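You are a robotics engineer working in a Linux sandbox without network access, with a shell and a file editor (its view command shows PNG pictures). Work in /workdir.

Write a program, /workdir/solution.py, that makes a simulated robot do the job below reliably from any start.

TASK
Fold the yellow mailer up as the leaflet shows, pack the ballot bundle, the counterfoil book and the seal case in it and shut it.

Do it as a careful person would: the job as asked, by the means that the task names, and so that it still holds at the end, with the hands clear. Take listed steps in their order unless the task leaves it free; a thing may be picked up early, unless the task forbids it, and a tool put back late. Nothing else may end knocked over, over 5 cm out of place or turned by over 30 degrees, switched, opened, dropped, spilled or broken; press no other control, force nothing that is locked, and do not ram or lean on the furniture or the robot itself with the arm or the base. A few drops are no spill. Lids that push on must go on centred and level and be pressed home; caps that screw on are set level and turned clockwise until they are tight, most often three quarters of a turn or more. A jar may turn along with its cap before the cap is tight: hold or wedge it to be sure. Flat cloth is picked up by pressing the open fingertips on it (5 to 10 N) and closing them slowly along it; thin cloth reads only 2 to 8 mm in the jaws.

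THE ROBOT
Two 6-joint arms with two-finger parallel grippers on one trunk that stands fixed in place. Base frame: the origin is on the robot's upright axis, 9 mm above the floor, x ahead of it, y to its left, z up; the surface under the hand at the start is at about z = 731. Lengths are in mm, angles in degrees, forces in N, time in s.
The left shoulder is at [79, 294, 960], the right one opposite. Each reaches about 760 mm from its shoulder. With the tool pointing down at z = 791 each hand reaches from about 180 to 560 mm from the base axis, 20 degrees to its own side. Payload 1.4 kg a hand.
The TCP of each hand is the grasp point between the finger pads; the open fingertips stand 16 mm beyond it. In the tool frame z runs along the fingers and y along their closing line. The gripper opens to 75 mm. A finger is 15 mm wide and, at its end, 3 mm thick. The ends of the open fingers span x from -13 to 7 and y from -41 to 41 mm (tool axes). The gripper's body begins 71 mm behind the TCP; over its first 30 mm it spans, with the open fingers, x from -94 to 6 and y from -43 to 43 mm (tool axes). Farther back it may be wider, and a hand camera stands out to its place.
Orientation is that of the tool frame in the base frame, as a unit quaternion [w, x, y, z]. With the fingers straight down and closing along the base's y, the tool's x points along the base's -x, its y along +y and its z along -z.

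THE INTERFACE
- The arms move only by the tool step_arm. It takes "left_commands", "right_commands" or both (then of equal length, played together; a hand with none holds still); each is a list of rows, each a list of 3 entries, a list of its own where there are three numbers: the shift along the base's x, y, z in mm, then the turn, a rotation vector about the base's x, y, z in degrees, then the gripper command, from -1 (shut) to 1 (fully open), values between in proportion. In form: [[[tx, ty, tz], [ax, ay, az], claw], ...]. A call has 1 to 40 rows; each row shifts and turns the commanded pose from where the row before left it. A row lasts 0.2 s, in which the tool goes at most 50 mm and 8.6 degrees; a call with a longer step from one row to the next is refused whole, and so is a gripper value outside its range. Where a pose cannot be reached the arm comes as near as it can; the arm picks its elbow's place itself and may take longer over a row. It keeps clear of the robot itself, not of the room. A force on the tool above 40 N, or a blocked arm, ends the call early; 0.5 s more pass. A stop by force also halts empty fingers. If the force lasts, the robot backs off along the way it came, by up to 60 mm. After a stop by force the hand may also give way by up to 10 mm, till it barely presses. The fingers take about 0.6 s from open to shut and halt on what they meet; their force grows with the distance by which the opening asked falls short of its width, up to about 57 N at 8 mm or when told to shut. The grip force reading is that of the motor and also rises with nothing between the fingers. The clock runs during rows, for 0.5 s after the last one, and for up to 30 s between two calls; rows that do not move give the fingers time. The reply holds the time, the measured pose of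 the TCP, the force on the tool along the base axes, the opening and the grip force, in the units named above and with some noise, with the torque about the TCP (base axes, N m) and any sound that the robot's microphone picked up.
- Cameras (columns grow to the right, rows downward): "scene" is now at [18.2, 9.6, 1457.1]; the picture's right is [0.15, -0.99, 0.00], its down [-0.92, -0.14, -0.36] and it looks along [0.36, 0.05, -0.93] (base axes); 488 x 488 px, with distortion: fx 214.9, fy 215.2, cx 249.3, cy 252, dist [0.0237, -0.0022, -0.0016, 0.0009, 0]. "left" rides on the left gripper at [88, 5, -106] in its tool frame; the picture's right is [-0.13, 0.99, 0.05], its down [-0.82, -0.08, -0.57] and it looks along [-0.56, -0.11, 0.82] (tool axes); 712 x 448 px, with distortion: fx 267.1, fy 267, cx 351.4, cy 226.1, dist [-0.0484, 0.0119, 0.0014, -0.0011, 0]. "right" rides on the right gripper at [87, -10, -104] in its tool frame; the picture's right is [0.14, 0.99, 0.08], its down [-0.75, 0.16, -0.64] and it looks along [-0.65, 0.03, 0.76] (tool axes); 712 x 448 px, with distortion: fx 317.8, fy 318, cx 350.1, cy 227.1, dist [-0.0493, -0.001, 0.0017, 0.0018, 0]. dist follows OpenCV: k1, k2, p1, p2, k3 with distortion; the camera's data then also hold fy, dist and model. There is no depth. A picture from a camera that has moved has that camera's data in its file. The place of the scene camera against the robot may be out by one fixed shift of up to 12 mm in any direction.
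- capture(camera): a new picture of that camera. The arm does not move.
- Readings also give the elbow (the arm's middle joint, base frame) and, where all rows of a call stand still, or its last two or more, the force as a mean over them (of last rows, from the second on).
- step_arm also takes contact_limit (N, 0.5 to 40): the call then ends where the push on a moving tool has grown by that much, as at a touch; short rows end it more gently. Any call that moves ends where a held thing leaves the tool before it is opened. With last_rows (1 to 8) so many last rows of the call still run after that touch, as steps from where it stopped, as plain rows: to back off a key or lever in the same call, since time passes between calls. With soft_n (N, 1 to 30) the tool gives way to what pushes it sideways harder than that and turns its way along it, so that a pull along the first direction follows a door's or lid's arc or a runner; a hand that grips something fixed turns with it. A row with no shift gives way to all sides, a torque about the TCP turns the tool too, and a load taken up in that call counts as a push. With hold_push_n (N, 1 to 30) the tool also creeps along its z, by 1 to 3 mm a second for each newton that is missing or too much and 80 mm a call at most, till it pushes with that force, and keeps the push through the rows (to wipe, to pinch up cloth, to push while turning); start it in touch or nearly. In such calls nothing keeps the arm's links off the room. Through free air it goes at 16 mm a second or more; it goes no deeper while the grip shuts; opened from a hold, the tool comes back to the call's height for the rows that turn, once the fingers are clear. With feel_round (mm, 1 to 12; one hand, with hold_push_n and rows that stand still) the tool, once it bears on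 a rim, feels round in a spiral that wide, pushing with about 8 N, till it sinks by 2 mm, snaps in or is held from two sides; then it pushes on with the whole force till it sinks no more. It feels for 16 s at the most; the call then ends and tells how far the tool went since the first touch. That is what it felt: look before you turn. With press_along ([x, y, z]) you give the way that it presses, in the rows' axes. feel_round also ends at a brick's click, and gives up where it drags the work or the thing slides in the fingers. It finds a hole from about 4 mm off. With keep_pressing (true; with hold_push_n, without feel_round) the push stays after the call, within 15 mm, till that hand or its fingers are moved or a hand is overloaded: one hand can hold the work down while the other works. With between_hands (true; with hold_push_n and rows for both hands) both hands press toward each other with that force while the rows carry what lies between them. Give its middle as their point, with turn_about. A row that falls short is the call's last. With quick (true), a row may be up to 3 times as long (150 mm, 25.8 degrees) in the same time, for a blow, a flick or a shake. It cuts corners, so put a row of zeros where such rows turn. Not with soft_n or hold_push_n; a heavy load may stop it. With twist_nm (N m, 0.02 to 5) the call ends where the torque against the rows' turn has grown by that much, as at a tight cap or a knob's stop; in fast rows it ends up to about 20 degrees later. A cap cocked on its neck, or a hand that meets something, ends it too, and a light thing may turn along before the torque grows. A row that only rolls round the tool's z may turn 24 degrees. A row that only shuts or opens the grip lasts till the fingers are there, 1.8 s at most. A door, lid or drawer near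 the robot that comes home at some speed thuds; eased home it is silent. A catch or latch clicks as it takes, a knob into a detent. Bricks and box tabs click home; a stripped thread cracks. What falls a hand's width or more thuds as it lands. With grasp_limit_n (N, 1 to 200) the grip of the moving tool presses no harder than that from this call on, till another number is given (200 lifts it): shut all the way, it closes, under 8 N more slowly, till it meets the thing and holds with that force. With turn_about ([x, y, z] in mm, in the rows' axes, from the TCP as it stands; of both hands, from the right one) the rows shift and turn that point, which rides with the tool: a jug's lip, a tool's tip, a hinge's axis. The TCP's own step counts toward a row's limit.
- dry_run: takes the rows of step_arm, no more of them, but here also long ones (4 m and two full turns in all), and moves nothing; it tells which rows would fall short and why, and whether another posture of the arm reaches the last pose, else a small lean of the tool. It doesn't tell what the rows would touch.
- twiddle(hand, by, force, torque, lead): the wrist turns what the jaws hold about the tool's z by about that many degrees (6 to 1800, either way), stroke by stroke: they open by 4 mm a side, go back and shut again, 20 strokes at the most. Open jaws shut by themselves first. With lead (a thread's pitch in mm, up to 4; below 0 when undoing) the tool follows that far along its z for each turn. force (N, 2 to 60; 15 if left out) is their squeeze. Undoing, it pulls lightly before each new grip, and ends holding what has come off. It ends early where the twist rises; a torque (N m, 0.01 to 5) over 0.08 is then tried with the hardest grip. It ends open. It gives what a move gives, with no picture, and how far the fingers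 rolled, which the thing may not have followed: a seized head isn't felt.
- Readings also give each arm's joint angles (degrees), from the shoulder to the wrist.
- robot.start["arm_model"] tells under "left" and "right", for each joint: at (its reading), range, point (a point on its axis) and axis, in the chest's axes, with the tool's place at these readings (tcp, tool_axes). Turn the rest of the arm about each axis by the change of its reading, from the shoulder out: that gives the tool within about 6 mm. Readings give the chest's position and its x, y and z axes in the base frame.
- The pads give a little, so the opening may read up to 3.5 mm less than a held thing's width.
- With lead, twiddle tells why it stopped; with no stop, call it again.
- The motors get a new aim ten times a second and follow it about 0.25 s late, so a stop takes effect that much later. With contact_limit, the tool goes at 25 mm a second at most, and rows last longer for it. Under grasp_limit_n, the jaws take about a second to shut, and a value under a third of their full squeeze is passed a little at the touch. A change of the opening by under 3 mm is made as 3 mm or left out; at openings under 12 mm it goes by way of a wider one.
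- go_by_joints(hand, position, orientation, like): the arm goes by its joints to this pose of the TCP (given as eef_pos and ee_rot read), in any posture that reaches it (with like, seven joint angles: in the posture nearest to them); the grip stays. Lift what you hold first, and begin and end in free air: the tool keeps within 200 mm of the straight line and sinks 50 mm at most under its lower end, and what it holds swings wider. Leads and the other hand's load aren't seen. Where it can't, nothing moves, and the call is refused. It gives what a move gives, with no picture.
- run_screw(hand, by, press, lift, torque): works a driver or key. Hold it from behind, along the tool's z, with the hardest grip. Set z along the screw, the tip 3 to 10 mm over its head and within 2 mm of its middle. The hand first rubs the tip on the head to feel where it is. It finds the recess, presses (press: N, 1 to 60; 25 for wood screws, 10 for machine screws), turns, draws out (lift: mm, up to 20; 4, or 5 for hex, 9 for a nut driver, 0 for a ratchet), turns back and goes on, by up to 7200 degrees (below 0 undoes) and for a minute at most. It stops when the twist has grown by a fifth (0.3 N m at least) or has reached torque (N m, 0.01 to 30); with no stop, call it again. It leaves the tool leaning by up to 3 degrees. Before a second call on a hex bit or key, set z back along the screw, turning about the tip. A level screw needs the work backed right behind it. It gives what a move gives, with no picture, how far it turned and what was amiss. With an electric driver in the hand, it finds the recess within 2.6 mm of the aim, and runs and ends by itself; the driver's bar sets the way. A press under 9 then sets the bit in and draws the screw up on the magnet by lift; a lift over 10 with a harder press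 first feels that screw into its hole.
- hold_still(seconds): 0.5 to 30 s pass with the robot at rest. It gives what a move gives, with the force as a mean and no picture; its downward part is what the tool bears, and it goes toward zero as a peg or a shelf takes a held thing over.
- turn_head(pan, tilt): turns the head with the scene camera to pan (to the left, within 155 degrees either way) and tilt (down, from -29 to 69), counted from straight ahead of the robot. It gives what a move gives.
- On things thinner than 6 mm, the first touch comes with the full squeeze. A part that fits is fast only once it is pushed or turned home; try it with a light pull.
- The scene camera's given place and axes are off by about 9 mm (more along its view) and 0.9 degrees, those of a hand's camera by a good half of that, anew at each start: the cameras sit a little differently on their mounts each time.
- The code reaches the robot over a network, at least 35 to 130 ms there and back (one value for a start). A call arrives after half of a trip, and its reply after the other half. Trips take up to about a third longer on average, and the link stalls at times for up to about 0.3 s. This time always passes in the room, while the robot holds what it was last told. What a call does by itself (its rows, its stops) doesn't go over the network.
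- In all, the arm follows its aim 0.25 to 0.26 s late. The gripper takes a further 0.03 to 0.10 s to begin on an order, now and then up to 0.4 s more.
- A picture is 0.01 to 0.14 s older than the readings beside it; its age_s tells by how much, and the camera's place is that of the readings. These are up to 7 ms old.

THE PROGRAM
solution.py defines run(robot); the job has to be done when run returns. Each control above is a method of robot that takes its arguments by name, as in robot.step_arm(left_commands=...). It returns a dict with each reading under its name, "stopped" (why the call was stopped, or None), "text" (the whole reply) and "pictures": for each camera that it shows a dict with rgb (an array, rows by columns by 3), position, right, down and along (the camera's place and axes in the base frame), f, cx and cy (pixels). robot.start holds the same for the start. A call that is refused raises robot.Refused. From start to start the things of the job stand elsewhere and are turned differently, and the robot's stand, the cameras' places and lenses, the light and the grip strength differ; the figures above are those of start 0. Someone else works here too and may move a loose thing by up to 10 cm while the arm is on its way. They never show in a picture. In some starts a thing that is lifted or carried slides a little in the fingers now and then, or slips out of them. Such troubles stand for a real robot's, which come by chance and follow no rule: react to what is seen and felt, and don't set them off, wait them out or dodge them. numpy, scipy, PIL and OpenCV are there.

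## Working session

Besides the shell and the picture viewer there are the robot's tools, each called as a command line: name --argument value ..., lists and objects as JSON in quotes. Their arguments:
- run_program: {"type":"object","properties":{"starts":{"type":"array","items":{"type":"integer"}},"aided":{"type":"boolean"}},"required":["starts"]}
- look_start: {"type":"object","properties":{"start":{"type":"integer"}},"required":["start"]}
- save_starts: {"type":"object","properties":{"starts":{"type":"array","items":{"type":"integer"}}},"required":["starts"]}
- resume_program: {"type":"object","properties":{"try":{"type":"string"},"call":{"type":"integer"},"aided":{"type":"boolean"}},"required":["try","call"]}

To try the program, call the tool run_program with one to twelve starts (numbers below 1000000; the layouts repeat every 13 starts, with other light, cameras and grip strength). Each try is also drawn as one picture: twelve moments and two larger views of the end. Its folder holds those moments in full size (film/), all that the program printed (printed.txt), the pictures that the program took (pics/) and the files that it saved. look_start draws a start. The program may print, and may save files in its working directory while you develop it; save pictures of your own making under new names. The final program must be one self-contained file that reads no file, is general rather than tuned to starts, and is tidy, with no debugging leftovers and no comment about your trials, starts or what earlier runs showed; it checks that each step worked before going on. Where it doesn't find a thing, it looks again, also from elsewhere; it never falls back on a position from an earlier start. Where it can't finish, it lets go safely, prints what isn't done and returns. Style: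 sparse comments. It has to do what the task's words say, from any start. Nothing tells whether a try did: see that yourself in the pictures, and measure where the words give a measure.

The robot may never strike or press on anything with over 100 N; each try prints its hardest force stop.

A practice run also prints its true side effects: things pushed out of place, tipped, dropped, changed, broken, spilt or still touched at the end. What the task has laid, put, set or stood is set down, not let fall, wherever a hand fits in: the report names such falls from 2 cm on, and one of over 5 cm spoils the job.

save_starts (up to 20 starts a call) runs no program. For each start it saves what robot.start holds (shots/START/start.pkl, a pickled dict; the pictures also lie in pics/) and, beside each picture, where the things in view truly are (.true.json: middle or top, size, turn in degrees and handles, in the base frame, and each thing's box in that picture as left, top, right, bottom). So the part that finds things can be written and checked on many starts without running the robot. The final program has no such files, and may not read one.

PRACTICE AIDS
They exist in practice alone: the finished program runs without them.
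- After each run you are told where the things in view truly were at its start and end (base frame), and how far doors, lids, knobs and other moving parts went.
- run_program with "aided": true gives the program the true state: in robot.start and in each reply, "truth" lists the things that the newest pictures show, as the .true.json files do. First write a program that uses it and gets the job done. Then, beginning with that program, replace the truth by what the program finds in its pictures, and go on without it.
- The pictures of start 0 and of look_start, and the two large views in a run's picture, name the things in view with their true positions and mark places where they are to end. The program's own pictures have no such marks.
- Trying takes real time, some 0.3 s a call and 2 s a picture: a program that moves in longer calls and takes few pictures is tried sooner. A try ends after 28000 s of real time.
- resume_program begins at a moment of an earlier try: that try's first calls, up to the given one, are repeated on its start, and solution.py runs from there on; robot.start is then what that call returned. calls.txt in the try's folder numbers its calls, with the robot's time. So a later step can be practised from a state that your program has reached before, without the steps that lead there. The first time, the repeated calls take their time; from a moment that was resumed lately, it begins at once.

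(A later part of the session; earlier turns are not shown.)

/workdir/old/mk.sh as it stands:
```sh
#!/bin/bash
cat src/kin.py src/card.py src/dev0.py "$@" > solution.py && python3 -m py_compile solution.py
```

```bash
cd /workdir && cat src/arms.py src/items.py; cat o.sh s.sh mk.sh
```

```text
OTHER = {"left": "right", "right": "left"}
TIP = vec(-1, 0, 15.5)
JOINT_LAG = vec(0.25, 0.9, 0.55, 0.3, 0.37, 0.35)
JOINT_STIFFNESS = vec(80, 80, 80, 10, 10, 10)


class Trouble(Exception):
    """A step cannot go on as planned."""


class Aim:
    """Pose of the point between the fingertips, the opening, and the force to put on what they touch."""

    def __init__(self, T, grip=0.0, force=(0, 0, 0)):
        self.T, self.tip, self.grip, self.force = T, T[:3, 3], grip, np.asarray(force, float)

    def within(self, frame):
        return Aim(frame @ self.T, self.grip, frame[:3, :3] @ self.force)

    def of(self, hand):
        return Aim(mirrored(self.T, SIDE[hand]), self.grip, self.force * [1, SIDE[hand], 1])

    def but(self, shift=(0, 0, 0), grip=None, force=(0, 0, 0)):
        return Aim(pose(shift) @ self.T, self.grip if grip is None else grip, force)

    def toward(self, goal, s):
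        return Aim(blend(self.T, goal.T, s), self.grip + s * (goal.grip - self.grip),
                   self.force + s * (goal.force - self.force))

    def joints(self, hand):
        return inverse(self.T @ pose(-TIP), SIDE[hand])

    def nearest_joints(self, hand):
        """Near the joints' ends the fingertips keep their place and the hand gives up some of its attitude."""
        low, high = (LIMITS + [2, -2]).T + [[0, 0, 22, 0, 0, 0], [0] * 6]
        q = np.clip(self.joints(hand)[0], low, high)
        for _ in range(6):
            tip = apply(forward(q, SIDE[hand]), TIP)
            if norm(self.tip - tip) < 0.2:
                break
            J = jacobian(q, SIDE[hand], tip) * ((low < q) & (q < high)) * [1, 1, 1, 1, 0, 0]
            q = np.clip(q + np.degrees(J.T @ np.linalg.solve(J @ J.T + 400 * np.eye(3), self.tip - tip)), low, high)
        return q


def aim(tip, tilt=0, lean=0, spin=0, grip=0.0, finger=0, force=(0, 0, 0)):
    """An aim for the left hand, tilted outward and leant toward the robot; finger puts one fingertip at tip."""
    R = rx(-tilt) @ ry(-lean) @ rz(spin) @ DOWN
    return Aim(pose(tip - R[:, 1] * finger * grip / 2, R), grip, force)


def pointing(tip, way, camera=(-1, 0, 0), force=(0, 0, 0)):
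    z = unit(way)
    x = unit(camera - np.dot(camera, z) * z)
    return Aim(pose(tip, np.array([x, np.cross(z, x), z]).T), 0.0, force)


class Arms:
    """Leads the fingertips through aims, making up for the joints' offsets, lag and softness."""

    def __init__(self, robot, tracker):
        self.robot, self.tracker, self.reply, self.clicks = robot, tracker, robot.start, 0
        self.trend, self.sag = ({hand: np.zeros(6) for hand in SIDE} for _ in range(2))
        self.command, self.aim = {}, {}
        self.take_stock(*SIDE)

    def take_stock(self, *hands):
        for hand in hands:
            self.command[hand] = reading(self.reply, hand)
            self.aim[hand] = Aim(self.at(hand), np.clip(self.opening(hand), 0, 75))

    def opening(self, hand):
        return self.reply[hand + "_opening"]

    def at(self, hand):
        errors, q = self.tracker.errors[hand], inverse(reading(self.reply, hand), SIDE[hand])[0]
        return pose(errors[12:]) @ forward(q + errors[:6], SIDE[hand]) @ pose(TIP)

    def rows(self, paths, mm, deg, rest):
        steps = {hand: [self.aim[hand]] for hand in paths}
        for goals in zip(*paths.values()):
            legs = [(steps[hand], steps[hand][-1], goal) for hand, goal in zip(paths, goals)]
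            count = max(max(norm(b.tip - a.tip) / mm, norm(rotvec(b.T[:3, :3] @ a.T[:3, :3].T)) / deg,
                            norm(b.force - a.force) / 2, abs(b.grip - a.grip) / 25, 1) for _, a, b in legs)
            for path, a, b in legs:
                path += [a.toward(b, s) for s in np.linspace(0, 1, int(np.ceil(count)) + 1)[1:]]
        return {hand: path + path[-1:] * rest for hand, path in steps.items()}

    def commands(self, hand, path):
        """The pose to command for each aim, and how far beyond the aim it lies."""
        poses = [self.command[hand]]
        strain = [norm(poses[0][:3, 3] - self.reply[hand + "_eef_pos"])]
        joints = [step.but(-self.tracker.errors[hand][12:]).nearest_joints(hand) for step in path]
        for before, q, step in zip(joints, joints[1:], path[1:]):
            J = jacobian(q, SIDE[hand], step.tip)
            give = J.T @ step.force / 1000 / JOINT_STIFFNESS
            give /= max(1, norm(J @ give) / 80)
            self.trend[hand] = np.clip(self.trend[hand] + (q - before) / 0.25, -1, 1)
            lead = JOINT_LAG * self.trend[hand] - self.sag[hand] + np.degrees(give)
            q = np.clip(q - self.tracker.errors[hand][:6] + lead, *(LIMITS + [1, -1]).T)
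            poses.append(forward(q, SIDE[hand]))
            strain.append(norm(J @ give))
        return poses, strain

    def move(self, paths, mm=30, deg=6, rest=0, **options):
        steps = self.rows(paths, mm, deg, rest)
        total = max(map(len, steps.values())) - 1
        poses, strain = {hand: [self.command[hand]] * (total + 1) for hand in SIDE}, {}
        for hand in SIDE:
            if hand in paths:
                poses[hand], strain[hand] = self.commands(hand, steps[hand])
            else:
                steps[hand] = [self.aim[hand]] * (total + 1)
        moving, end = list(paths), 0
        for _ in range(total + 5):
            # The robot takes a quickly growing strain for a blocked arm, so it is built up over several calls.
            begin, end = end, end + 1
            while end < min(begin + 40, total) and all(s[end + 1] < max(42, s[begin] + 20) for s in strain.values()):
                end += 1
            rows = {}
            for hand in moving:
                way = [self.command[hand]] + poses[hand][begin + 1:end + 1]
                rows[hand + "_commands"] = [
                    [(B[:3, 3] - A[:3, 3]).tolist(), rotvec(B[:3, :3] @ A[:3, :3].T).tolist(), step.grip / 37.5 - 1]
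                    for A, B, step in zip(way, way[1:], steps[hand][begin + 1:])]
            self.reply = self.robot.step_arm(quick=True, **rows, **options)
            text, moving, options = self.reply["text"], list(paths), {}
            self.clicks += sum(line.count("click") for line in text.splitlines() if line.startswith("heard"))
            if self.reply["stopped"]:
                self.take_stock(*SIDE)
                row = re.search(r"stopped in row (\d+).*left the tool", text)
                if not row:
                    raise Trouble(self.reply["stopped"])
                moving, end = list(SIDE), begin + int(row[1]) - 1
                continue
            short = dict(re.findall(r"(left|right) hand out of reach.*?row (\d+)", text))
            end = min([end] + [begin + int(row) for row in short.values()])
            self.command = {hand: poses[hand][end] for hand in SIDE}
            self.aim = {hand: steps[hand][end] for hand in SIDE}
            if short:
                self.take_stock(*short)
                raise Trouble("a pose is out of reach")
            if end == total:
                return self.learn_sag(paths)
        raise Trouble("the move keeps being stopped")

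    def learn_sag(self, paths):
        for hand, path in paths.items():
            miss = Aim(self.at(hand)).joints(hand)[0] - path[-1].joints(hand)[0]
            if not any(step.force.any() for step in path) and abs(miss).max() < 2:
                self.sag[hand] += 0.1 * miss


ITEMS = {"ballot bundle": vec(90, 54), "counterfoil book": vec(90, 46), "seal case": vec(75, 48)}


def from_above(view, height):
    """The logarithm of a view's colours on the table's grid, and the cells that it sees."""
    points = np.dstack([GRID, np.full(GRID.shape[:2], height)])
    ahead = (points - view.eye) @ view.T[:3, 2] > 20
    return np.log(view.sample(view.project(points)) + 12), view.sees(points) & ahead


def distance(cells):
    return CELL * ndimage.distance_transform_edt(~cells) if cells.any() else np.full(cells.shape, 1e3)


def hull(cells):
    return cover([cv2.convexHull(GRID[cells].astype(np.float32))[:, 0]] if cells.any() else [])


def map_table(view, frame, angles):
    """The cells of the table top, and those of large pale things on it, such as the leaflet."""
    colour, seen = from_above(view, frame[2, 3])
    colour, mailer = cv2.GaussianBlur(colour, (0, 0), 1.2), distance(shadow(frame, angles))
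    around = seen & (abs(mailer - 40) < 20) & (GRID[..., 0] > frame[0, 3])
    tint = colour - np.median(colour[around], 0)
    even = seen & (norm(np.dstack(np.gradient(colour, axis=(0, 1)))) < 0.04)
    even &= (np.ptp(tint, axis=-1) < 0.16) & (abs(tint.mean(-1) + 0.15) < 0.5)
    patches = ndimage.label(ndimage.binary_opening(ndimage.median_filter(even, 3), iterations=3))[0]
    top = hull(np.isin(patches, patches[around]) & (patches > 0))
    pale = (tint[..., 2] > 0.3) & (tint[..., 1] > 0.2) & (mailer > 10) & (distance(top) < 100)
    patches, count = ndimage.label(pale & (GRID[..., 0] > 450))
    large = [hull(top & (patches == k)) for k in range(1, count + 1) if (top & (patches == k)).sum() > 1000]
    return top, np.any(large + [top & False], 0)


def find_item(view, name, table, where, bare):
    """The pose of the patch that has an item's size and colour, and how clearly it stands out."""
    colour, seen = from_above(view, table + 12)
    where = where & seen
    if not (where & bare).any():
        return None, 0
    ground = np.median(colour[where & bare], 0)
    window = ndimage.find_objects((distance(where) < 70).astype(int))[0]
    colour, where = colour[window], where[window]
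    red, green, blue = np.moveaxis(colour - ground, -1, 0)
    odd = {"ballot bundle": np.maximum(3 * (red - 1.5 * green + 0.5 * blue), blue), "counterfoil book": blue,
           "seal case": np.maximum(2.5 * (red - green), blue - 0.2)}[name]
    odd = np.tanh(np.maximum(odd, 0))
    scores = []
    for turn in range(0, 180, 15):
        u, v = np.moveaxis((GRID[:35, :35] - GRID[17, 17]) @ rz(turn)[:2, :2], -1, 0)
        ends, sides = abs(u) - ITEMS[name][0] / 2, abs(v) - ITEMS[name][1] / 2
        out = np.maximum(ends, sides)
        masks = [out < -4] + [(abs(out - 11) < 5) & (edge > 0) & (s * along > 0)
                              for edge, along in ((ends, u), (sides, v)) for s in (1, -1)]
        inside, *beside = [cv2.filter2D(odd, -1, mask / mask.sum()) for mask in masks]
        red, green, blue = np.moveaxis(cv2.filter2D(colour, -1, (out < -8) / (out < -8).sum()), -1, 0)
        pink, reddish = red - 1.5 * green + 0.5 * blue - 0.14, red - green - 0.46
        fits = {"ballot bundle": np.minimum(pink, -reddish), "counterfoil book": -pink, "seal case": reddish}[name]
        scores.append((inside - (np.max(beside, 0) + np.mean(beside, 0)) / 2) * np.clip(0.6 + fits / 0.1, 0, 1))
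    score = np.max(scores, 0) * where
    return trace_item(view, ITEMS[name], [*GRID[window].reshape(-1, 2)[score.argmax()], table]), score.max()


def trace_item(view, size, near):
    """The pose near a place at which an item's edges run best along those in the view."""
    patch = np.stack(np.meshgrid(np.arange(-80, 81.0), np.arange(-60, 61.0), 16, indexing="ij"), -1)[:, :, 0]
    best = -1
    for turn in range(0, 180, 3):
        T, score = pose(near, rz(turn)), 0
        eye = apply(inv(T), view.eye)
        picture = cv2.GaussianBlur(view.sample(view.project(apply(T, patch))) ** 0.5, (0, 0), 1.5)
        for axis, window in enumerate([(int(size[1]), 1), (1, int(size[0]))]):
            strength = (1 + axis) * norm(cv2.blur(np.gradient(picture, axis=axis), window)) ** 0.5
            for s in (1, -1):
                flank = max(s * eye[axis] - size[axis] / 2, 0) * 16 / eye[2]
                score += sum(np.roll(strength, -s * round(size[axis] / 2 + extra), axis) for extra in (0, flank))
        score -= score.max() * (norm(patch[..., :2]) / 42) ** 4
        if score.max() > best:
            best, found = score.max(), T @ pose(patch.reshape(-1, 3)[score.argmax()] * [1, 1, 0])
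    return found
#!/bin/bash
# o.sh run [from-step [to-step]] : condensed log
awk -v a=${2:-0} -v b=${3:-99} '/^-- /{s=$2} s>=a && s<=b || /^(FAILED|END|DONE)/' runs/$1/out.txt | grep -v "^  [0-9]* \(${SKIP:-leave\|survey\|calibrate\|pick\|put\|park\|locate\|stroke\|look_around\|pin}\)" | cut -c1-${W:-170}
#!/bin/bash
for d in runs/$1*; do echo "## $d"; grep "^!!\|^FAILED\|^DONE\|>>\|Error" $d/out.txt | grep -v "click, click\|left the tool" | cut -c1-${W:-150} | uniq -c | head -${N:-14}; done
#!/bin/bash
# mk.sh            -> final program;  mk.sh 'STOP=5'  -> development build with that extra line
cat src/{kin,card,cam,eyes,items,arms,base,pack,job}.py > solution.py
if [ $# -gt 0 ]; then cat src/dev.py >> solution.py; printf '%s\n' "$@" >> solution.py; fi
python3 -m py_compile solution.py
```

```bash
cd /workdir && cat src/dev.py; grep -n "gauge" runs/095_start8*/out.txt runs/095_start9*/out.txt | cut -c1-330
```

```text
# ---- development only ----
import pickle, time, sys, glob, copy, traceback, inspect, hashlib
np.set_printoptions(precision=1, suppress=True, linewidth=200)
_out = []
def say(*a): _out.append(" ".join(f'{x:.1f}' if isinstance(x, float) else str(x) for x in a))
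def print(*a): say('!!', *a)
def I(v): return '[' + ' '.join(str(int(round(x))) for x in v) + ']'
TN={'front':'front wall','back':'back wall','lid':'lid','tuck':'tuck flap'}
for _h in SIDE: TN.update({f'{_h} {a}':f'{_h} {b}' for a,b in(('front ear','front ear'),('back ear','back ear'),('outer','outer wall'),('top','wall top'),('inner','inner wall'),('wing','lid wing'))})
def short(n): return n if n in('lid','tuck') else ''.join(w[0] for w in n.split())
class Spy:
    def __init__(s, robot):
        s.robot, s.start, s.Refused = robot, robot.start, robot.Refused
        s.log = []; s.last = robot.start; s.truth = {}; s.base = 0; s.note('start', {}, robot.start); s.told = {}
    def note(s, name, kw, r):
        if 'left_eef_pos' in r: s.last = {k: v for k, v in r.items() if k not in ('pictures', 'truth')}
        s.now = {t['name'].replace('yellow mailer ', ''): t for t in r.get('truth', [])}; s.truth.update(s.now)
        s.log.append(dict(call=name, kw=kw, reply=r, last=s.last, n=s.base + len(s.log)))
        extra = [l for l in r['text'].split('\n') if l and not l.startswith(('t:', 'left_', 'right_', 'chest', 'head pan', 'left joints allow', 'right joints allow', 'stops so', 'taken'))]
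        if extra and name != 'start': say('  >>', s.n, extra)
    @property
    def n(s): return s.base + len(s.log) - 1
    def __getattr__(s, name):
        def f(**kw):
            r = getattr(s.robot, name)(**kw); s.note(name, kw, r); return r
        return f
    def save(s):
        pickle.dump(s.log, open('log.pkl', 'wb')); open('out.txt', 'w').write('\n'.join(_out) + '\n')
STOP = 99; ONCE = False; SPLIT = 0; PICS = ()
class Quit(Exception): pass
def state(job):
    d = {k: v for k, v in vars(job).items() if k not in ('robot', 'box', 'arms', 'scene') and not callable(v)}
    a = job.arms
    return copy.deepcopy(dict(job=d, box={k: v for k, v in vars(job.box).items() if not callable(v)}, scene=job.scene and vars(job.scene), trend=a.trend, sag=a.sag, command=a.command, aim={h: (x.T, x.grip, x.force) for h, x in a.aim.items()}))
def restore(job, m):
    vars(job).update({k: v for k, v in m['job'].items() if k != 'packed' or v}); vars(job.box).update(m['box']); job.scene = View.__new__(View); vars(job.scene).update(m['scene'])
    a = job.arms; a.sag = m['sag']; a.trend, a.command, a.aim = m['trend'], m['command'], {h: Aim(*x) for h, x in m['aim'].items()}
def run(robot):
    spy = Spy(robot); job = Job(spy); job.gauge = np.eye(4); first = 0; marks = []; t0 = time.time()
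    def true_frame():
        m = spy.truth.get('yellow mailer')
        return m and pose(m['centre'], rz(m['yaw'] + 90))
    def box():
        if 'yellow mailer' not in spy.now: return ''
        D = inv(job.box.frame) @ job.gauge @ true_frame(); t = spy.now['yellow mailer']['tilt']
        return f"box{I([*D[:2, 3], heading(D)])}" + (f't{t}' if t > 1 else '')
    def angles():
        o = []
        for k, n in TN.items():
            if n in spy.now and abs(spy.now[n]['now'] - spy.told.get(k, 0)) > 2.5: spy.told[k] = spy.now[n]['now']; o.append(f'{short(k)}={spy.told[k]:.0f}')
        return ' '.join(o)
    move0 = job.arms.move
    def move(paths, **kw):
        f = next(f for f in inspect.stack(0)[1:] if f.function not in ('go', 'braced', 'travel', 'step', 'move'))
        n = len(next(iter(paths.values())))
        if f.function in (SPLIT or ()) and n > 1:
            for i in range(n):
                move({h: p[i:i + 1] for h, p in paths.items()}, **dict(kw, rest=kw.get('rest', 0) * (i == n - 1)))
                for c in PICS: spy.capture(camera=c)
            return
        try: move0(paths, **kw)
        finally:
            R = job.box.frame[:3, :3]
            spy.log[-1].update(aim={h: (a.T, a.grip, a.force) for h, a in job.arms.aim.items()}, at={h: job.arms.at(h) for h in SIDE}, B=job.box.frame, fn=f.function, hands=list(paths))
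            say(' ', spy.n, f.function, *[f"{h[0]}{I(job.here(h).tip)}e{I(job.miss(h))}F{I(spy.last[h + '_ft_force'] @ R * [1, SIDE[h], 1])}g{job.arms.opening(h):.0f}" for h in paths], box(), angles())
    job.arms.move = move
    follow0 = job.box.follow
    def follow(views, creases=(), *a, **k):
        before = copy.deepcopy(dict(frame=job.box.frame, fold=job.box.fold, errors=job.box.errors, creases=creases, nv=len(views), fast=job.box.fast))
        q = follow0(views, creases, *a, **k); spy.log[-1].setdefault('follow', []).append(dict(before, truth=dict(spy.truth), gauge=job.gauge))
        now = {}
        for e in spy.log[-len(views):]: now.update({t['name'].replace('yellow mailer ', ''): t for t in e['reply'].get('truth', [])})
        spy.now = now; F = job.box.frame
        say(' *', spy.n, f'see {q:.2f}', I([*F[:2, 3], heading(F)]), box(), *[f"{short(k)}={job.box.fold[k]:.0f}/{now.get(n, {}).get('now', np.nan):.0f}" for k, n in TN.items() if k in creases or n in now and abs(now[n]['now'] - job.box.fold[k]) > 4])
        return q
    job.box.follow = follow
    spot0 = job.spot
    def spot(view, name, *a, **k):
        r = spot0(view, name, *a, **k); t = spy.truth.get(name); P = job.items.get(name)
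        D = inv(job.gauge @ pose(t['centre'], rz(t['yaw']))) @ P if t and P is not None else np.eye(4)
        say(' *', spy.n, 'spot', view.camera, name, r, P is not None and I([*P[:2, 3], heading(P)]), 'err', I([*D[:2, 3], wrap(2 * heading(D)) / 2]))
        return r
    job.spot = spot
    if robot.start['t'] > 0:
        for f in sorted(glob.glob('/workdir/runs/*/marks.pkl'))[::-1]:
            hit = [m for m in pickle.load(open(f, 'rb')) if abs(m['t'] - robot.start['t']) < 1.5 and 'pos' in m and norm(vec(*m['pos']) - [*robot.start['left_eef_pos'], *robot.start['right_eef_pos']]) < 1.5]
            if hit: break
        m = hit[0]; restore(job, m); first = m['next']; spy.base = m['call']; spy.truth = dict(m['truth'], **spy.truth)
    if ONCE:
        attempt0 = job.attempt
        def attempt(what, *a, **k):
            if what.startswith(('fold', 'latch', 'pack', 'shut')): k['tries'] = ONCE
            return attempt0(what, *a, **k)
        job.attempt = attempt
    try:
        for i, (what, step) in list(enumerate(job.steps()))[first:STOP]:
            say('--', i, what); step()
            if i in (0, 3) and true_frame() is not None: job.gauge = job.box.frame @ inv(true_frame()); say('gauge', I(job.box.frame[:3, 3] - true_frame()[:3, 3]), job.box.errors['left'], job.box.errors['right'])
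            job.arms.reply = spy.hold_still(seconds=0.5)
            marks.append(dict(state(job), t=spy.last['t'], pos=[*spy.last['left_eef_pos'], *spy.last['right_eef_pos']], next=i + 1, call=spy.n, truth=dict(spy.truth)))
            say('==', i, 'call', spy.n, f"t={spy.last['t']:.0f}")
        say('DONE')
    except Trouble as e:
        say('FAILED', i, what, e)
    except Exception:
        say('FAILED', traceback.format_exc())
    finally:
        spy.told = {}; spy.now = spy.truth; say('END', angles(), 'wall', round(time.time() - t0))
        if 'FAKE' not in globals(): spy.save(); pickle.dump(marks, open('marks.pkl', 'wb'))
runs/095_start87/out.txt:11:gauge [0 4 -2] [ 0.5  0.3  0.2  0.6  4.   1.1  1.8 -0.2 -0.2  0.  -0.  -0.1  0.4 -0.2  0.1] [ 0.2  0.1  0.  -0.3 -0.  -2.2 -0.5  2.3  1.2  0.2  0.4  0.1 -0.6  0.7  0.1]
runs/095_start87/out.txt:117:gauge [-1 4 1] [ 0.6 -0.1  0.2  1.1  4.   1.   1.8  0.5 -2.1 -0.1  0.  -0.2  1.7 -1.2 -0.1] [ 0.4 -0.2  0.1 -0.2 -0.1 -1.7 -0.5 -0.2 -1.1  0.3  0.6 -0.  -0.3  1.6  0.1]
runs/095_start89/out.txt:11:gauge [2 5 2] [  0.1   0.   -0.   -3.4   0.8  -0.9   1.1  -0.4   6.7   0.1  -0.3  -0.2 -10.   -0.6  -0.2] [-0.   0.2  0.1  0.1 -0.7  1.   1.5  3.4  1.9  0.3 -0.6 -0.4  3.4  0.1  0.2]
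runs/095_start89/out.txt:126:gauge [2 1 1] [  0.1   0.   -0.2  -3.4   0.6  -1.1   0.3  -2.   12.2   0.2  -0.2  -0.4 -13.2   1.    1.4] [-0.1 -0.2  0.3  0.5 -0.7  0.9  0.7  2.7  2.   0.1 -0.5 -0.5  5.  -1.2 -1.4]
runs/095_start90/out.txt:11:gauge [2 1 0] [-0.2  0.3  0.2 -1.7  0.3  1.5  0.6 -0.3 -0.6  0.3 -0.1 -0.2 -3.8  0.8  0.2] [ 0.   0.   0.1 -0.4  0.9  1.8  5.9 -1.5  0.9  0.4 -0.1  0.   0.7 -0.7  0.6]
runs/095_start90/out.txt:106:gauge [2 0 1] [ 0.  -0.1  0.2 -1.5  0.2  2.3 -0.5  1.1  1.5  0.4 -0.5  0.2 -4.2  1.9  0.9] [ 0.2 -0.4  0.3 -0.2  1.   2.2  4.9 -3.3  0.1  0.5  0.1 -0.1  1.3 -1.7 -0.2]
runs/095_start91/out.txt:11:gauge [0 1 -1] [ 0.1  0.1  0.1 -0.5  1.5 -0.   7.9 -1.4  0.4 -0.1  0.   0.1 -1.4  0.9  0.2] [-0.   0.3  0.2  1.1  1.4  2.2  2.9  0.5 -0.4  0.   0.1  0.2  5.  -0.8  0.1]
runs/095_start91/out.txt:46:gauge [-2 0 1] [ 0.4 -0.1  0.3 -0.3  1.5  0.3  7.4  0.4 -1.2 -0.1 -0.1  0.1 -0.9  0.3  0.6] [ 0.2 -0.   0.3  1.5  1.3  2.8  2.1 -1.7 -1.7 -0.   0.4 -0.1  5.2 -0.2 -0.5]
runs/095_start92/out.txt:11:gauge [-6 0 3] [-0.1  0.2  0.3  1.8  0.3  0.5  5.1 -2.6  2.   0.2 -0.1 -0.1  2.3  1.1  0.2] [ 0.   0.3  0.1  0.9 -0.7 -0.3 -2.6  0.3  4.7 -0.   0.1  0.1  2.5 -0.6 -0.5]
runs/095_start92/out.txt:68:gauge [-5 1 3] [-0.2 -0.1  0.4  2.1  0.3  0.6  4.5 -2.4  2.8  0.1 -0.2 -0.   3.4  2.2 -0.4] [ 0.   0.1 -0.2  1.4 -0.8 -0.  -4.4 -0.8  9.2  0.   0.4 -0.1  0.9 -1.6  0.1]
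runs/095_start93/out.txt:11:gauge [3 3 -1] [-0.3  0.2 -0.   1.7  0.5  1.2  3.3 -2.4 -0.9  0.7  0.   0.   9.4  1.8  0.4] [ 0.2 -0.1 -0.  -3.3 -0.2 -2.8  5.8 -2.  -5.  -0.1 -0.2 -0.2 -9.5 -2.   0.2]
runs/095_start93/out.txt:68:gauge [3 1 2] [-0.1 -0.1  0.1  1.8  0.4  1.7  3.  -0.4 -2.8  0.8 -0.1  0.2  8.7  1.2  0.1] [ 0.2 -0.4  0.2 -3.  -0.2 -2.5  5.6 -4.5 -7.3 -0.2 -0.1 -0.6 -8.6 -0.8  0.5]
runs/095_start96/out.txt:11:gauge [-1 -6 -1] [ -0.1   0.   -0.   -2.3  -0.9   0.4   8.7  -2.8  -3.2   0.2  -0.5  -0.4 -10.1   0.5   0. ] [-0.2  0.5  0.2  3.8  2.3 -1.3  0.3  4.6 -1.4  0.1  0.5  0.3 15.4 -0.6 -0.3]
runs/095_start96/out.txt:82:gauge [-2 -5 2] [  0.   -0.   -0.1  -2.   -0.8   0.7   9.2  -1.4  -5.6   0.2  -0.6  -0.3 -10.4  -0.7   0.7] [-0.1 -0.1  0.5  4.4  2.3 -0.8 -0.8  3.4 -3.2  0.1  0.8  0.1 16.1  0.6 -1.2]
```

```bash
cd /workdir && cat src/eyes.py src/cam.py; SKIP=zzz ./o.sh 095_start89 4 4 | head -30
```

```text
CAMERAS = ("left", "right", "scene")
PLAY = vec(0.15, 0.1, 0.1, 0.12, 0.12, 0.12)
APEX = vec(6, 39.5, 16.5)
CELL = 4.0
GRID = np.stack(np.meshgrid(np.arange(40, 1000, CELL), np.arange(-760, 761, CELL), indexing="ij"), -1)


def cell_of(points):
    return np.round((np.asarray(points)[..., :2] - GRID[0, 0]) / CELL).astype(np.int32)


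def cover(polygons):
    """The cells of the table's grid that lie under these polygons."""
    cells = np.zeros(GRID.shape[:2], np.uint8)
    for polygon in polygons:
        cv2.fillPoly(cells, [np.ascontiguousarray(cell_of(polygon)[:, ::-1])], 1)
    return cells > 0


def shadow(frame, angles, eye=vec(0, 0, 1e6)):
    """The cells of the table that the mailer hides from an eye."""
    corners = [apply(T, panel[3]) for T, panel in zip(folded(frame, angles), PANELS.values())]
    return cover([eye + (c - eye) * (frame[2, 3] - eye[2]) / (c[:, 2:] - eye[2]) for c in corners])


class Tracker:
    """Fits the mailer's pose and folds to pictures, and with them the errors of arms and cameras."""

    def __init__(self, table):
        self.errors = {camera: np.zeros(15) for camera in CAMERAS}
        self.frame = pose([400, 0, table + 1.5])
        self.fold, self.fast = dict.fromkeys(CREASES, 0.0), set()
        hand = np.r_[np.repeat([0.45, 2, 4.5, 0.35], 3), 8, 3, 2]
        self.known = np.diag(1 / np.r_[hand, hand, np.repeat([1, 1, 9, 0.6, 1], 3), 15] ** 2)

    def nudge(self, views, step):
        for i, camera in enumerate(CAMERAS):
            self.errors[camera] = self.errors[camera] + step[15 * i:15 * i + 15]
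        self.frame = pose(self.frame[:3, 3] + step[[46, 47, 45]], rz(heading(self.frame) + step[48]))
        self.fold = {name: self.fold[name] + change for name, change in zip(CREASES, step[49:])}
        for i, view in enumerate(views):
            view.play = view.play + step[65 + 6 * i:71 + 6 * i]
            view.settle(self.errors)

    def fit(self, views, reaches, loose=(), learn=False, panels=None):
        """Least squares over 45 camera errors, the height, place and heading, 16 creases and each view's play."""
        slack = [0.05 if name in self.fast else 30 if name in loose else 3 if abs(self.fold[name]) > 6 else 0.7
                 for name in CREASES]
        prior = np.diag(1 / np.r_[np.full(46, 1e-3), 50, 50, 20, slack, np.tile(PLAY, len(views))] ** 2)
        if learn:
            prior[:46, :46] = self.known
        moved = np.concatenate([np.zeros(65)] + [view.play for view in views])
        for reach in reaches:
            normal, right = prior.copy(), -prior @ moved
            places = folded(self.frame, self.fold)
            axes = [(self.frame[:3, 3], vec(0, 0, 1))]
            axes += [(apply(T, at), T[:3, :3] @ axis) for T, (_, at, axis, _) in list(zip(places, PANELS.values()))[1:]]
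            turns = np.radians([np.r_[np.cross(at, axis), axis] for at, axis in axes]).T
            for i, view in enumerate(views):
                edges, first = Edges(view, places, reach, panels), 15 * CAMERAS.index(view.camera)
                lever = np.c_[edges.normal, np.cross(edges.point, edges.normal)]
                shifts = [twist(view.T, view.placed(self.errors[view.camera] + e)) for e in np.eye(15) * 1e-3]
                J = np.zeros((len(lever), len(prior)))
                J[:, first:first + 15] = -1e3 * lever @ np.transpose(shifts)
                J[:, 65 + 6 * i:71 + 6 * i] = J[:, first:first + 6]
                J[:, [46, 47, 45]] = edges.normal
                J[:, 48:65] = lever @ turns
                J[:, 49:65] *= CARRIES[:, edges.panel].T
                noise = np.sqrt(0.6 + (0.3 / edges.scale) ** 2 + (reach / 8) ** 2)
                weight = edges.length * edges.strength ** 2 * np.where(edges.free, 1, 0.5 if reach < 9 else 0)
                weight /= (2.5 * noise) ** 2 + edges.offset ** 2
                normal += J.T @ (J * weight[:, None])
                right += J.T @ (weight * edges.offset)
            step = np.linalg.solve(normal, right)
            moved += step
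            self.nudge(views, step)
        if learn:
            self.known = np.linalg.inv(np.linalg.inv(normal)[:46, :46])

    def fit_fingertips(self, views):
        """Ties a hand camera to its open fingertips, the apexes of what stays dark in all of its views."""
        view, light = views[0], np.max([v.rgb[..., :2].mean(-1) for v in views], 0).astype(np.uint8)
        for side in (1, -1):
            errors, first, tip = self.errors[view.camera], 15 * CAMERAS.index(view.camera), APEX * [1, side, 1]
            guess, *beside = [view.project(tip, view.on_mount(errors + e)) for e in np.eye(16, 15, -1) * 1e-3]
            patch = cv2.resize(cv2.getRectSubPix(light, (41, 41), guess), None, fx=4, fy=4)
            blobs = ndimage.label(patch < cv2.threshold(patch, 0, 1, cv2.THRESH_OTSU)[0])[0]
            rows, columns = np.nonzero(np.isin(blobs, blobs[-1]) & (blobs > 0))
            if len(rows) < 200:
                continue
            miss = vec(columns[rows < rows.min() + 6].mean() + 0.5, rows.min()) / 4 - 20.5
            if norm(miss) < 12:
                J = np.zeros((2, 46))
                J[:, first:first + 15] = 1e3 * (beside - guess).T
                self.known += J.T @ J / 0.25
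                self.nudge([], np.r_[np.linalg.solve(self.known, J.T @ miss / 0.25), np.zeros(19)])

    def agreement(self, view, reach=3):
        """The share of the mailer's outline that the view shows where it should be."""
        edges = Edges(view, folded(self.frame, self.fold), reach)
        length = edges.length * edges.free
        return (length @ (edges.strength > 0.3) + 2) / (length.sum() + 3)

    def support(self, views, crease, angle):
        """How well the views bear out the edges of all that hangs on a crease."""
        places, total = folded(self.frame, {**self.fold, crease: angle}), 0.0
        for view in views:
            edges = Edges(view, places, 3, CARRIES[CREASES.index(crease)])
            total += edges.length @ (edges.strength - 0.3)
        return total

    def follow(self, views, creases=()):
        """Updates the pose, measures these creases anew and tells how well the result fits."""
        steady = ~CARRIES[[CREASES.index(crease) for crease in creases]].any(0)
        self.fit(views, (25, 15, 8, 5), panels=steady)
        for crease in (name for name, fixed in zip(NAMES, steady) if not fixed and name not in self.fast):
            angle = max(np.arange(-45, 150 if crease == "tuck" else 126, 3.0), key=lambda a: self.support(views, crease, a))
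            if crease in creases or self.support(views, crease, angle) > max(self.support(views, crease, self.fold[crease]), 0) + 8:
                self.fold[crease] = angle
        self.fit(views, (10, 6, 4, 3, 3), creases)
        return np.mean([self.agreement(view) for view in views])

    def search(self, view):
        """Finds the mailer anywhere on the table, folded as it was last seen."""
        points = np.dstack([GRID, np.full(GRID.shape[:2], self.frame[2, 3])])
        rgb = view.sample(view.project(points))
        yellow = np.clip(np.minimum(rgb[..., 0], rgb[..., 1]) - rgb[..., 2], 0, None)
        best = -np.inf
        for turn in range(-180, 180, 5):
            frame = pose([*np.clip(self.frame[:2, 3], [400, -300], [600, 300]), self.frame[2, 3]], rz(turn))
            shape = shadow(frame, self.fold, view.eye).astype(np.float32)
            shape -= cv2.GaussianBlur(shape, (0, 0), 6)
            row, column = cell_of(frame[:3, 3]).tolist()
            match = cv2.filter2D(yellow, -1, shape / norm(shape.ravel()), anchor=(column, row),
                                 borderType=cv2.BORDER_CONSTANT)
            if match.max() > best:
                best, found = match.max(), pose(points.reshape(-1, 3)[match.argmax()], rz(turn))
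        self.frame = found


def yellowness(rgb):
    return (rgb[..., 1] - rgb[..., 2]) / (rgb[..., 1] + rgb[..., 2] + 20)


class View:
    """A picture with its lens, its place and the parts of the robot that stand in it."""

    def __init__(self, camera, picture, reply):
        self.camera = camera
        self.rgb = cv2.GaussianBlur(np.asarray(picture["rgb"], np.float32), (0, 0), 0.7)
        self.f = vec(picture["f"], picture.get("fy", picture["f"]))
        self.centre = vec(picture["cx"], picture["cy"])
        self.dist = np.array(picture.get("dist", np.zeros(5)), float)
        u, _, vt = np.linalg.svd(np.array([picture["right"], picture["down"], picture["along"]], float).T)
        self.mount = pose(picture["position"], u @ vt)
        self.joints = {hand: inverse(reading(reply, hand), side)[0] for hand, side in SIDE.items()}
        self.opening = {hand: reply[hand + "_opening"] for hand in SIDE}
        self.play = np.zeros(6)
        if camera in SIDE:
            self.mount = inv(reading(reply, camera)) @ self.mount

    def on_mount(self, errors):
        return pose(errors[6:9]) @ self.mount @ pose(R=rot(errors[9:12]))

    def placed(self, errors):
        """The camera's pose, given six joint offsets, the shift and turn of its mount and the shoulder's shift."""
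        if self.camera not in SIDE:
            return self.on_mount(errors)
        tool = forward(self.joints[self.camera] + errors[:6] + self.play, SIDE[self.camera])
        return pose(errors[12:]) @ tool @ self.on_mount(errors)

    def settle(self, errors):
        self.T = self.placed(errors[self.camera])
        self.eye = self.T[:3, 3]
        parts = []
        for hand, side in SIDE.items():
            own = hand == self.camera
            gripper, arm = bulk(self.joints[hand] + errors[hand][:6] + own * self.play, side, self.opening[hand])
            parts.append(np.vstack([gripper] if own else [gripper, arm]) + [*errors[hand][12:], 0])
        self.balls = np.vstack(parts)

    def project(self, points, T=None):
        p = apply(inv(self.T if T is None else T), points)
        z = np.maximum(p[..., 2], 1.0)
        x, y = p[..., 0] / z, p[..., 1] / z
        r = np.minimum(x * x + y * y, 3.5)
        k1, k2, p1, p2, k3 = self.dist
        return np.stack([x * k + 2 * p1 * x * y + p2 * (r + 2 * x * x),
                         y * k + p1 * (r + 2 * y * y) + 2 * p2 * x * y], -1) * self.f + self.centre

    def sample(self, pixels):
        return cv2.remap(self.rgb, pixels.astype(np.float32), None, cv2.INTER_LINEAR, borderMode=cv2.BORDER_REPLICATE)

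    def sees(self, points):
        """Which points are in the picture and not behind the robot."""
        pixels, centres, radii = self.project(points), self.balls[:, :3] - self.eye, self.balls[:, 3] + 3
        along = unit(points - self.eye) @ centres.T
        hidden = (dot(centres, centres) - along ** 2 < radii ** 2) & (along > 0)
        hidden &= along - radii < norm(points - self.eye)[..., None]
        past_trunk = np.cross(points - self.eye, TRUNK_EDGE - self.eye)[..., 1] > 0
        return ((pixels > 3) & (pixels < vec(*self.rgb.shape[1::-1]) - 4)).all(-1) & ~hidden.any(-1) & (
            past_trunk | (self.eye[0] > TRUNK_EDGE[0]))


class Edges:
    """The edges of the mailer that a view should show, and how strongly it shows an edge beside each."""

    def __init__(self, view, places, reach, panels=None):
        rim = RIM if panels is None else RIM[panels[RIM[:, 0].astype(int)]]
        panel, crease = rim[:, 0].astype(int), rim[:, 7] > 0
        R, each = places[panel, :3, :3], np.arange(len(rim))
        point, out, face = dot(R, rim[:, None, 1:4]) + places[panel, :3, 3], dot(R, rim[:, None, 4:7]), R[..., 2]
        normal = unit(np.cross(np.cross(out, face), point - view.eye))
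        normal *= np.where(dot(normal, out) < 0, -1, 1)[:, None]
        within = cast(places, view.eye, point - 1.5 * out - view.eye)
        within[panel, each] = np.inf
        point += normal * 1.5 * np.where(crease, 1, abs(dot(normal, face)))[:, None]
        pixel = view.project(point)
        step = view.project(point + normal) - pixel
        scale = np.maximum(norm(step), 1e-3)
        beyond = cast(places, view.eye, point + normal * (2 + 1.5 / scale)[:, None] - view.eye)
        free, gap = np.isinf(beyond.min(0)), (beyond.min(0) - 1) * norm(point - view.eye)
        behind = places[beyond.argmin(0)]
        level = (abs(dot(behind[:, :3, 2], face)) > 0.97) & (abs(dot(behind[:, :3, 2], point - behind[:, :3, 3])) < 4)
        keep = (within.min(0) > 0.998) & (free | ~level & (crease | (gap > -3))) & view.sees(point)
        self.panel, self.point, self.normal, self.free, self.scale = (a[keep] for a in (panel, point, normal, free, scale))
        self.length = np.minimum(norm(np.cross(np.cross(out, face), unit(point - view.eye)))[keep] * self.scale * 2, 1)
        self.offset = self.strength = np.zeros(0)
        if keep.any():
            self.search(view, pixel[keep], unit(step[keep]), np.clip(reach * self.scale, 1.5, 50))

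    def search(self, view, pixel, way, reach):
        offsets = np.arange(-np.ceil(reach.max()) - 2.5, np.ceil(reach.max()) + 2.6, 0.5)
        rgb = view.sample(pixel[:, None] + way[:, None] * offsets[:, None])
        inner, outer, offsets, each = rgb[:, :-8], rgb[:, 8:], offsets[4:-4], np.arange(len(pixel))
        contrast = norm(rgb[:, 2:-6] - rgb[:, 6:-2]) / (np.maximum(norm(inner), norm(outer)) + 20)
        drop = yellowness(inner) - yellowness(outer) * np.minimum((norm(outer) + 20) / (norm(inner) + 20), 1)
        gate = np.where(self.free[:, None], drop - 0.02, yellowness(outer) - 0.17)
        gate = np.clip(np.minimum(gate, yellowness(inner) - 0.2) / 0.06, 0, 1)
        strength = gate * contrast / (contrast + np.where(self.free, 0.08, 0.06)[:, None])
        peak = (contrast[:, 1:-1] >= contrast[:, :-2]) & (contrast[:, 1:-1] >= contrast[:, 2:])
        near = np.exp(-0.5 * (offsets[1:-1] / reach[:, None]) ** 2) * (abs(offsets[1:-1]) <= reach[:, None])
        merit = strength[:, 1:-1] * near * peak
        k = merit.argmax(1) + 1
        a, b, c = (contrast[each, k + i] for i in (-1, 0, 1))
        self.offset = (offsets[k] + np.clip(0.25 * (a - c) / np.minimum(a - 2 * b + c, -1e-6), -0.5, 0.5)) / self.scale
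        self.strength = merit.max(1)
-- 4 lift a wing
  164 pin r[180 45 10]e[-4 -1 -3]F[1 0 2]g0 box[0 0 0] 
  167 pin r[180 45 1]e[-6 2 -1]F[-2 2 13]g0 box[0 0 0] 
 * 168 see 0.99 [369 5 -4] box[-1 0 0]
  169 lift_wing l[210 162 10]e[2 -1 1]F[2 -1 0]g18 box[-1 0 0] 
  170 lift_wing l[210 161 -5]e[1 -1 13]F[-2 1 4]g21 box[-1 0 0] 
  172 lift_wing l[210 151 8]e[-2 -45 11]F[-6 2 1]g21 box[-1 0 0] 
  174 lift_wing l[210 124 60]e[-11 -35 -5]F[1 -1 0]g21 box[-1 0 0] 
  175 leave l[-74 240 127]e[3 0 1]F[1 0 0]g0 box[-1 0 0] 
  176 leave r[-44 259 127]e[1 0 1]F[2 -1 0]g0 box[0 0 1] 
  177 survey l[-74 240 127]e[1 2 1]F[1 0 0]g0 r[-44 259 127]e[1 2 2]F[1 1 0]g0 box[0 0 1] 
 * 180 see 0.98 [369 6 -3] box[0 0 1] lw=0/nan
  181 pin r[180 45 10]e[-4 -1 -5]F[2 0 0]g0 box[0 0 1] 
  185 pin r[180 45 1]e[-6 1 -1]F[-2 2 12]g0 box[0 0 1] 
 * 186 see 0.98 [370 6 -3] box[-1 -1 1]
  187 lift_wing l[210 162 10]e[1 1 1]F[-1 1 0]g20 box[-1 -1 1] 
  188 lift_wing l[210 161 -5]e[-1 2 12]F[-5 1 4]g20 box[-1 -1 1] 
  190 lift_wing l[210 151 7]e[-5 -45 8]F[1 0 -1]g20 box[-1 -1 1] 
  192 lift_wing l[210 124 59]e[-11 -35 -5]F[-1 1 0]g20 box[-1 -1 1] 
  193 leave l[-75 240 127]e[2 1 1]F[2 1 0]g0 box[-1 -1 1] 
  194 leave r[-45 259 127]e[2 -2 1]F[2 -1 0]g0 box[-1 -1 1] 
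  195 survey l[-75 240 127]e[1 1 0]F[2 1 -1]g0 r[-45 259 127]e[2 0 1]F[1 -1 -1]g0 box[-1 -1 1] 
 * 198 see 0.98 [369 6 -3] box[0 -1 1] lw=0/nan
  199 pin r[180 45 10]e[-3 0 -4]F[0 0 2]g0 box[0 -1 1] 
  203 pin r[180 45 1]e[-5 2 -1]F[-1 1 14]g0 box[0 -1 1] 
 * 204 see 0.99 [370 6 -3] box[-1 -1 1]
  205 lift_wing l[210 162 10]e[3 1 2]F[3 -1 -1]g20 box[-1 -1 1] 
  206 lift_wing l[210 161 -5]e[1 1 12]F[0 1 4]g20 box[-1 -1 1] 
  208 lift_wing l[210 151 7]e[-5 -43 13]F[0 1 -1]g20 box[-1 -1 1] 
  210 lift_wing l[210 124 60]e[-11 -36 -4]F[-4 1 0]g20 box[-1 -1 1] 
```

```bash
cd /workdir && for d in runs/091* runs/093* runs/095*; do echo "$d: $(grep lift_wing $d/out.txt | sed -n '2~4p;3~4p' | sed 's/ box.*//; s/ *[0-9]* lift_wing l//' | tr '\n' ' ' | cut -c1-260)"; done
```

```text
runs/091_start71: 
runs/091_start73: 
runs/091_start74: [210 161 -5]e[-3 0 6]F[-3 1 3]g20 [210 151 1]e[-3 -3 1]F[-1 6 3]g20 
runs/091_start75: [210 161 -5]e[-4 -1 7]F[-3 1 3]g20 [210 151 2]e[-3 -6 1]F[-5 7 5]g21 
runs/091_start76: [210 161 -5]e[-2 2 10]F[-1 2 7]g20 [210 151 5]e[-3 -11 2]F[3 4 5]g20 [210 161 -5]e[-4 3 10]F[-2 1 5]g21 [210 151 5]e[-2 -12 2]F[4 5 6]g22 
runs/091_start77: [210 161 -5]e[-3 2 7]F[-2 1 4]g20 [210 151 2]e[-3 -3 1]F[-5 6 3]g20 
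runs/093_start78: [210 161 -5]e[-4 1 6]F[-5 1 5]g18 [210 151 1]e[-2 -4 1]F[-6 7 3]g19 
runs/093_start79: [210 161 -5]e[-3 0 6]F[-2 1 4]g18 [210 151 1]e[-3 -5 1]F[-4 7 3]g19 
runs/093_start80: [210 161 -5]e[-4 0 7]F[-4 2 6]g20 [210 151 2]e[-2 -6 1]F[-4 6 2]g21 
runs/093_start81: [210 161 -5]e[-4 1 6]F[-2 1 4]g20 [210 151 1]e[-4 -5 1]F[0 6 6]g20 
runs/093_start82: [210 161 -5]e[-4 1 6]F[-3 2 4]g20 [210 151 1]e[-3 -6 0]F[-2 7 3]g20 
runs/093_start83: [210 161 -5]e[-3 2 7]F[-2 0 4]g21 [210 151 2]e[-2 -6 1]F[-5 7 4]g21 
runs/093_start84: [210 161 -5]e[-7 1 6]F[-3 1 4]g20 [210 151 1]e[-3 -5 1]F[-2 7 3]g20 
runs/093_start85: [210 161 -5]e[-1 2 7]F[0 0 5]g20 [210 151 2]e[-3 -5 1]F[-5 7 2]g20 
runs/093_start86: [210 161 -5]e[-3 1 7]F[-3 1 5]g20 [210 151 2]e[-3 -5 0]F[-4 7 3]g21 
runs/093_start88: [210 161 -5]e[-4 -2 7]F[-1 1 6]g20 [210 151 2]e[-5 -5 1]F[-1 7 3]g20 
runs/095_start100: [210 161 -5]e[-3 3 6]F[-1 1 3]g20 [210 151 2]e[-2 -5 1]F[1 6 3]g20 
runs/095_start87: [210 161 -5]e[-1 -1 7]F[2 1 4]g20 [210 151 2]e[-2 -5 1]F[-3 6 2]g20 
runs/095_start89: [210 161 -5]e[1 -1 13]F[-2 1 4]g21 [210 151 8]e[-2 -45 11]F[-6 2 1]g21 [210 161 -5]e[-1 2 12]F[-5 1 4]g20 [210 151 7]e[-5 -45 8]F[1 0 -1]g20 [210 161 -5]e[1 1 12]F[0 1 4]g20 [210 151 7]e[-5 -43 13]F[0 1 -1]g20 
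runs/095_start90: [210 161 -5]e[-1 1 6]F[1 1 6]g20 [210 151 1]e[-3 -3 1]F[-1 5 2]g20 
runs/095_start91: [210 161 -5]e[0 1 8]F[-1 0 5]g20 [210 151 3]e[-2 -5 1]F[-1 7 3]g20 
runs/095_start92: [210 161 -5]e[-2 0 6]F[-2 0 5]g20 [210 151 1]e[-3 -6 1]F[-3 6 3]g20 
runs/095_start93: [210 161 -5]e[0 0 7]F[1 1 5]g20 [210 151 2]e[-2 -5 1]F[-2 6 3]g20 
runs/095_start96: [210 161 -5]e[-1 1 7]F[0 1 3]g20 [210 151 2]e[-2 -5 1]F[-3 6 2]g21 [210 161 -5]e[0 2 7]F[1 0 5]g20 [210 151 2]e[-1 -5 1]F[0 6 3]g21 
```

```bash
cd /workdir && ls runs/095_start89 runs/095_start89/film; ls runs/095_start89/pics | tail -20; sed -n 165,176p runs/095_start89/calls.txt | cut -c1-200
```

```text
runs/095_start89:
calls.txt
film
film.png
log.pkl
marks.pkl
out.txt
pics
printed.txt
solution.py

runs/095_start89/film:
00_0s.png
01_28s.png
02_53s.png
03_77s.png
04_98s.png
05_119s.png
06_143s.png
07_174s.png
08_204s.png
09_248s.png
10_296s.png
11_327s.png
205_right.json
205_right.png
206_scene.json
206_scene.png
212_left.json
212_left.png
224_left.json
224_left.png
225_right.json
225_right.png
226_scene.json
226_scene.png
232_left.json
232_left.png
243_left.json
243_left.png
244_right.json
244_right.png
245_scene.json
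245_scene.png
165 241.8 s step_arm
166 242.6 s step_arm
167 243.6 s step_arm
168 243.7 s capture
169 246.9 s step_arm
170 248.4 s step_arm
171 250.9 s step_arm
172 251.8 s step_arm
173 252.6 s step_arm
174 255.8 s step_arm
175 260.4 s step_arm
176 265.4 s step_arm
```

```bash
cd /workdir && ls tmp; cat tmp/sp.py; grep -l fingertip tmp/*.py
```

```text
C0.pkl
C1.pkl
D.pkl
D2.pkl
D3.pkl
PP.pkl
S.pkl
a.png
a.txt
a547.png
a569.png
all.png
anch.py
anch2.py
b.txt
clear.py
col.py
coll.py
coll2.py
cov.py
de.py
ds.pkl
ds.py
e.py
e1.py
ed.py
ev.py
exp.py
fake2.py
fit0.py
fit1.py
fit2.py
fit3.py
fitlib.py
fr.py
g1.py
hand.py
it.py
it2.py
kin0.py
kp.py
mean.pkl
near.pkl
nj.py
o.txt
o0.txt
o1.py
o1.txt
o2.py
o3.py
opt.py
p.py
pk.py
r1.py
rect.py
sol0.py
sp.png
sp.py
summ.py
summ2.py
t.py
t1.py
t2.py
t3.py
t4.py
t5.py
t6.py
t7.py
t8.py
t9.py
tab.py
tab2.py
top.py
u1.py
u2.py
u3.py
u4.py
u5.py
u6.py
u7.py
u8.py
u9.py
v1.py
v2.py
v3.py
v4.py
viz.py
who.py
# show hand-camera spot pictures with true and found outlines: sp.py run:call ...
import re,glob
import sys,pickle;exec(open("solution.py").read())
from PIL import Image
ims=[]
for a in sys.argv[1:]:
    run,n=a.split(':');n=int(n);run='runs/'+run
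    L=pickle.load(open(run+'/log.pkl','rb'));e=[e for e in L if e['n']==n][0];c=e['kw']['camera']
    name,x,y,h=re.search(rf'\* {n} spot \w+ (\w+ \w+) \w+ \[(-?\d+) (-?\d+) (-?\d+)',open(run+'/out.txt').read()).groups()
    F=[x for x in L if 'follow' in x];f=next((x for x in F if x['n']>n),F[-1])['follow'][0]
    v=View(c,e['reply']['pictures'][c],e['last']);v.settle(f['errors']);im=np.ascontiguousarray(e['reply']['pictures'][c]['rgb'])
    P=pose([int(x),int(y),f['frame'][2,3]-1.5],rz(int(h)))
    for p in v.project(footprint(name,P)[::2]+[0,0,16]): cv2.circle(im,tuple(int(k) for k in p),3,(0,255,0),-1)
    ims.append(im)
while len(ims)%2: ims.append(ims[0]*0)
Image.fromarray(np.vstack([np.hstack(ims[i:i+2]) for i in range(0,len(ims),2)])).save('tmp/sp.png')
tmp/e.py
tmp/sol0.py
tmp/u2.py
```

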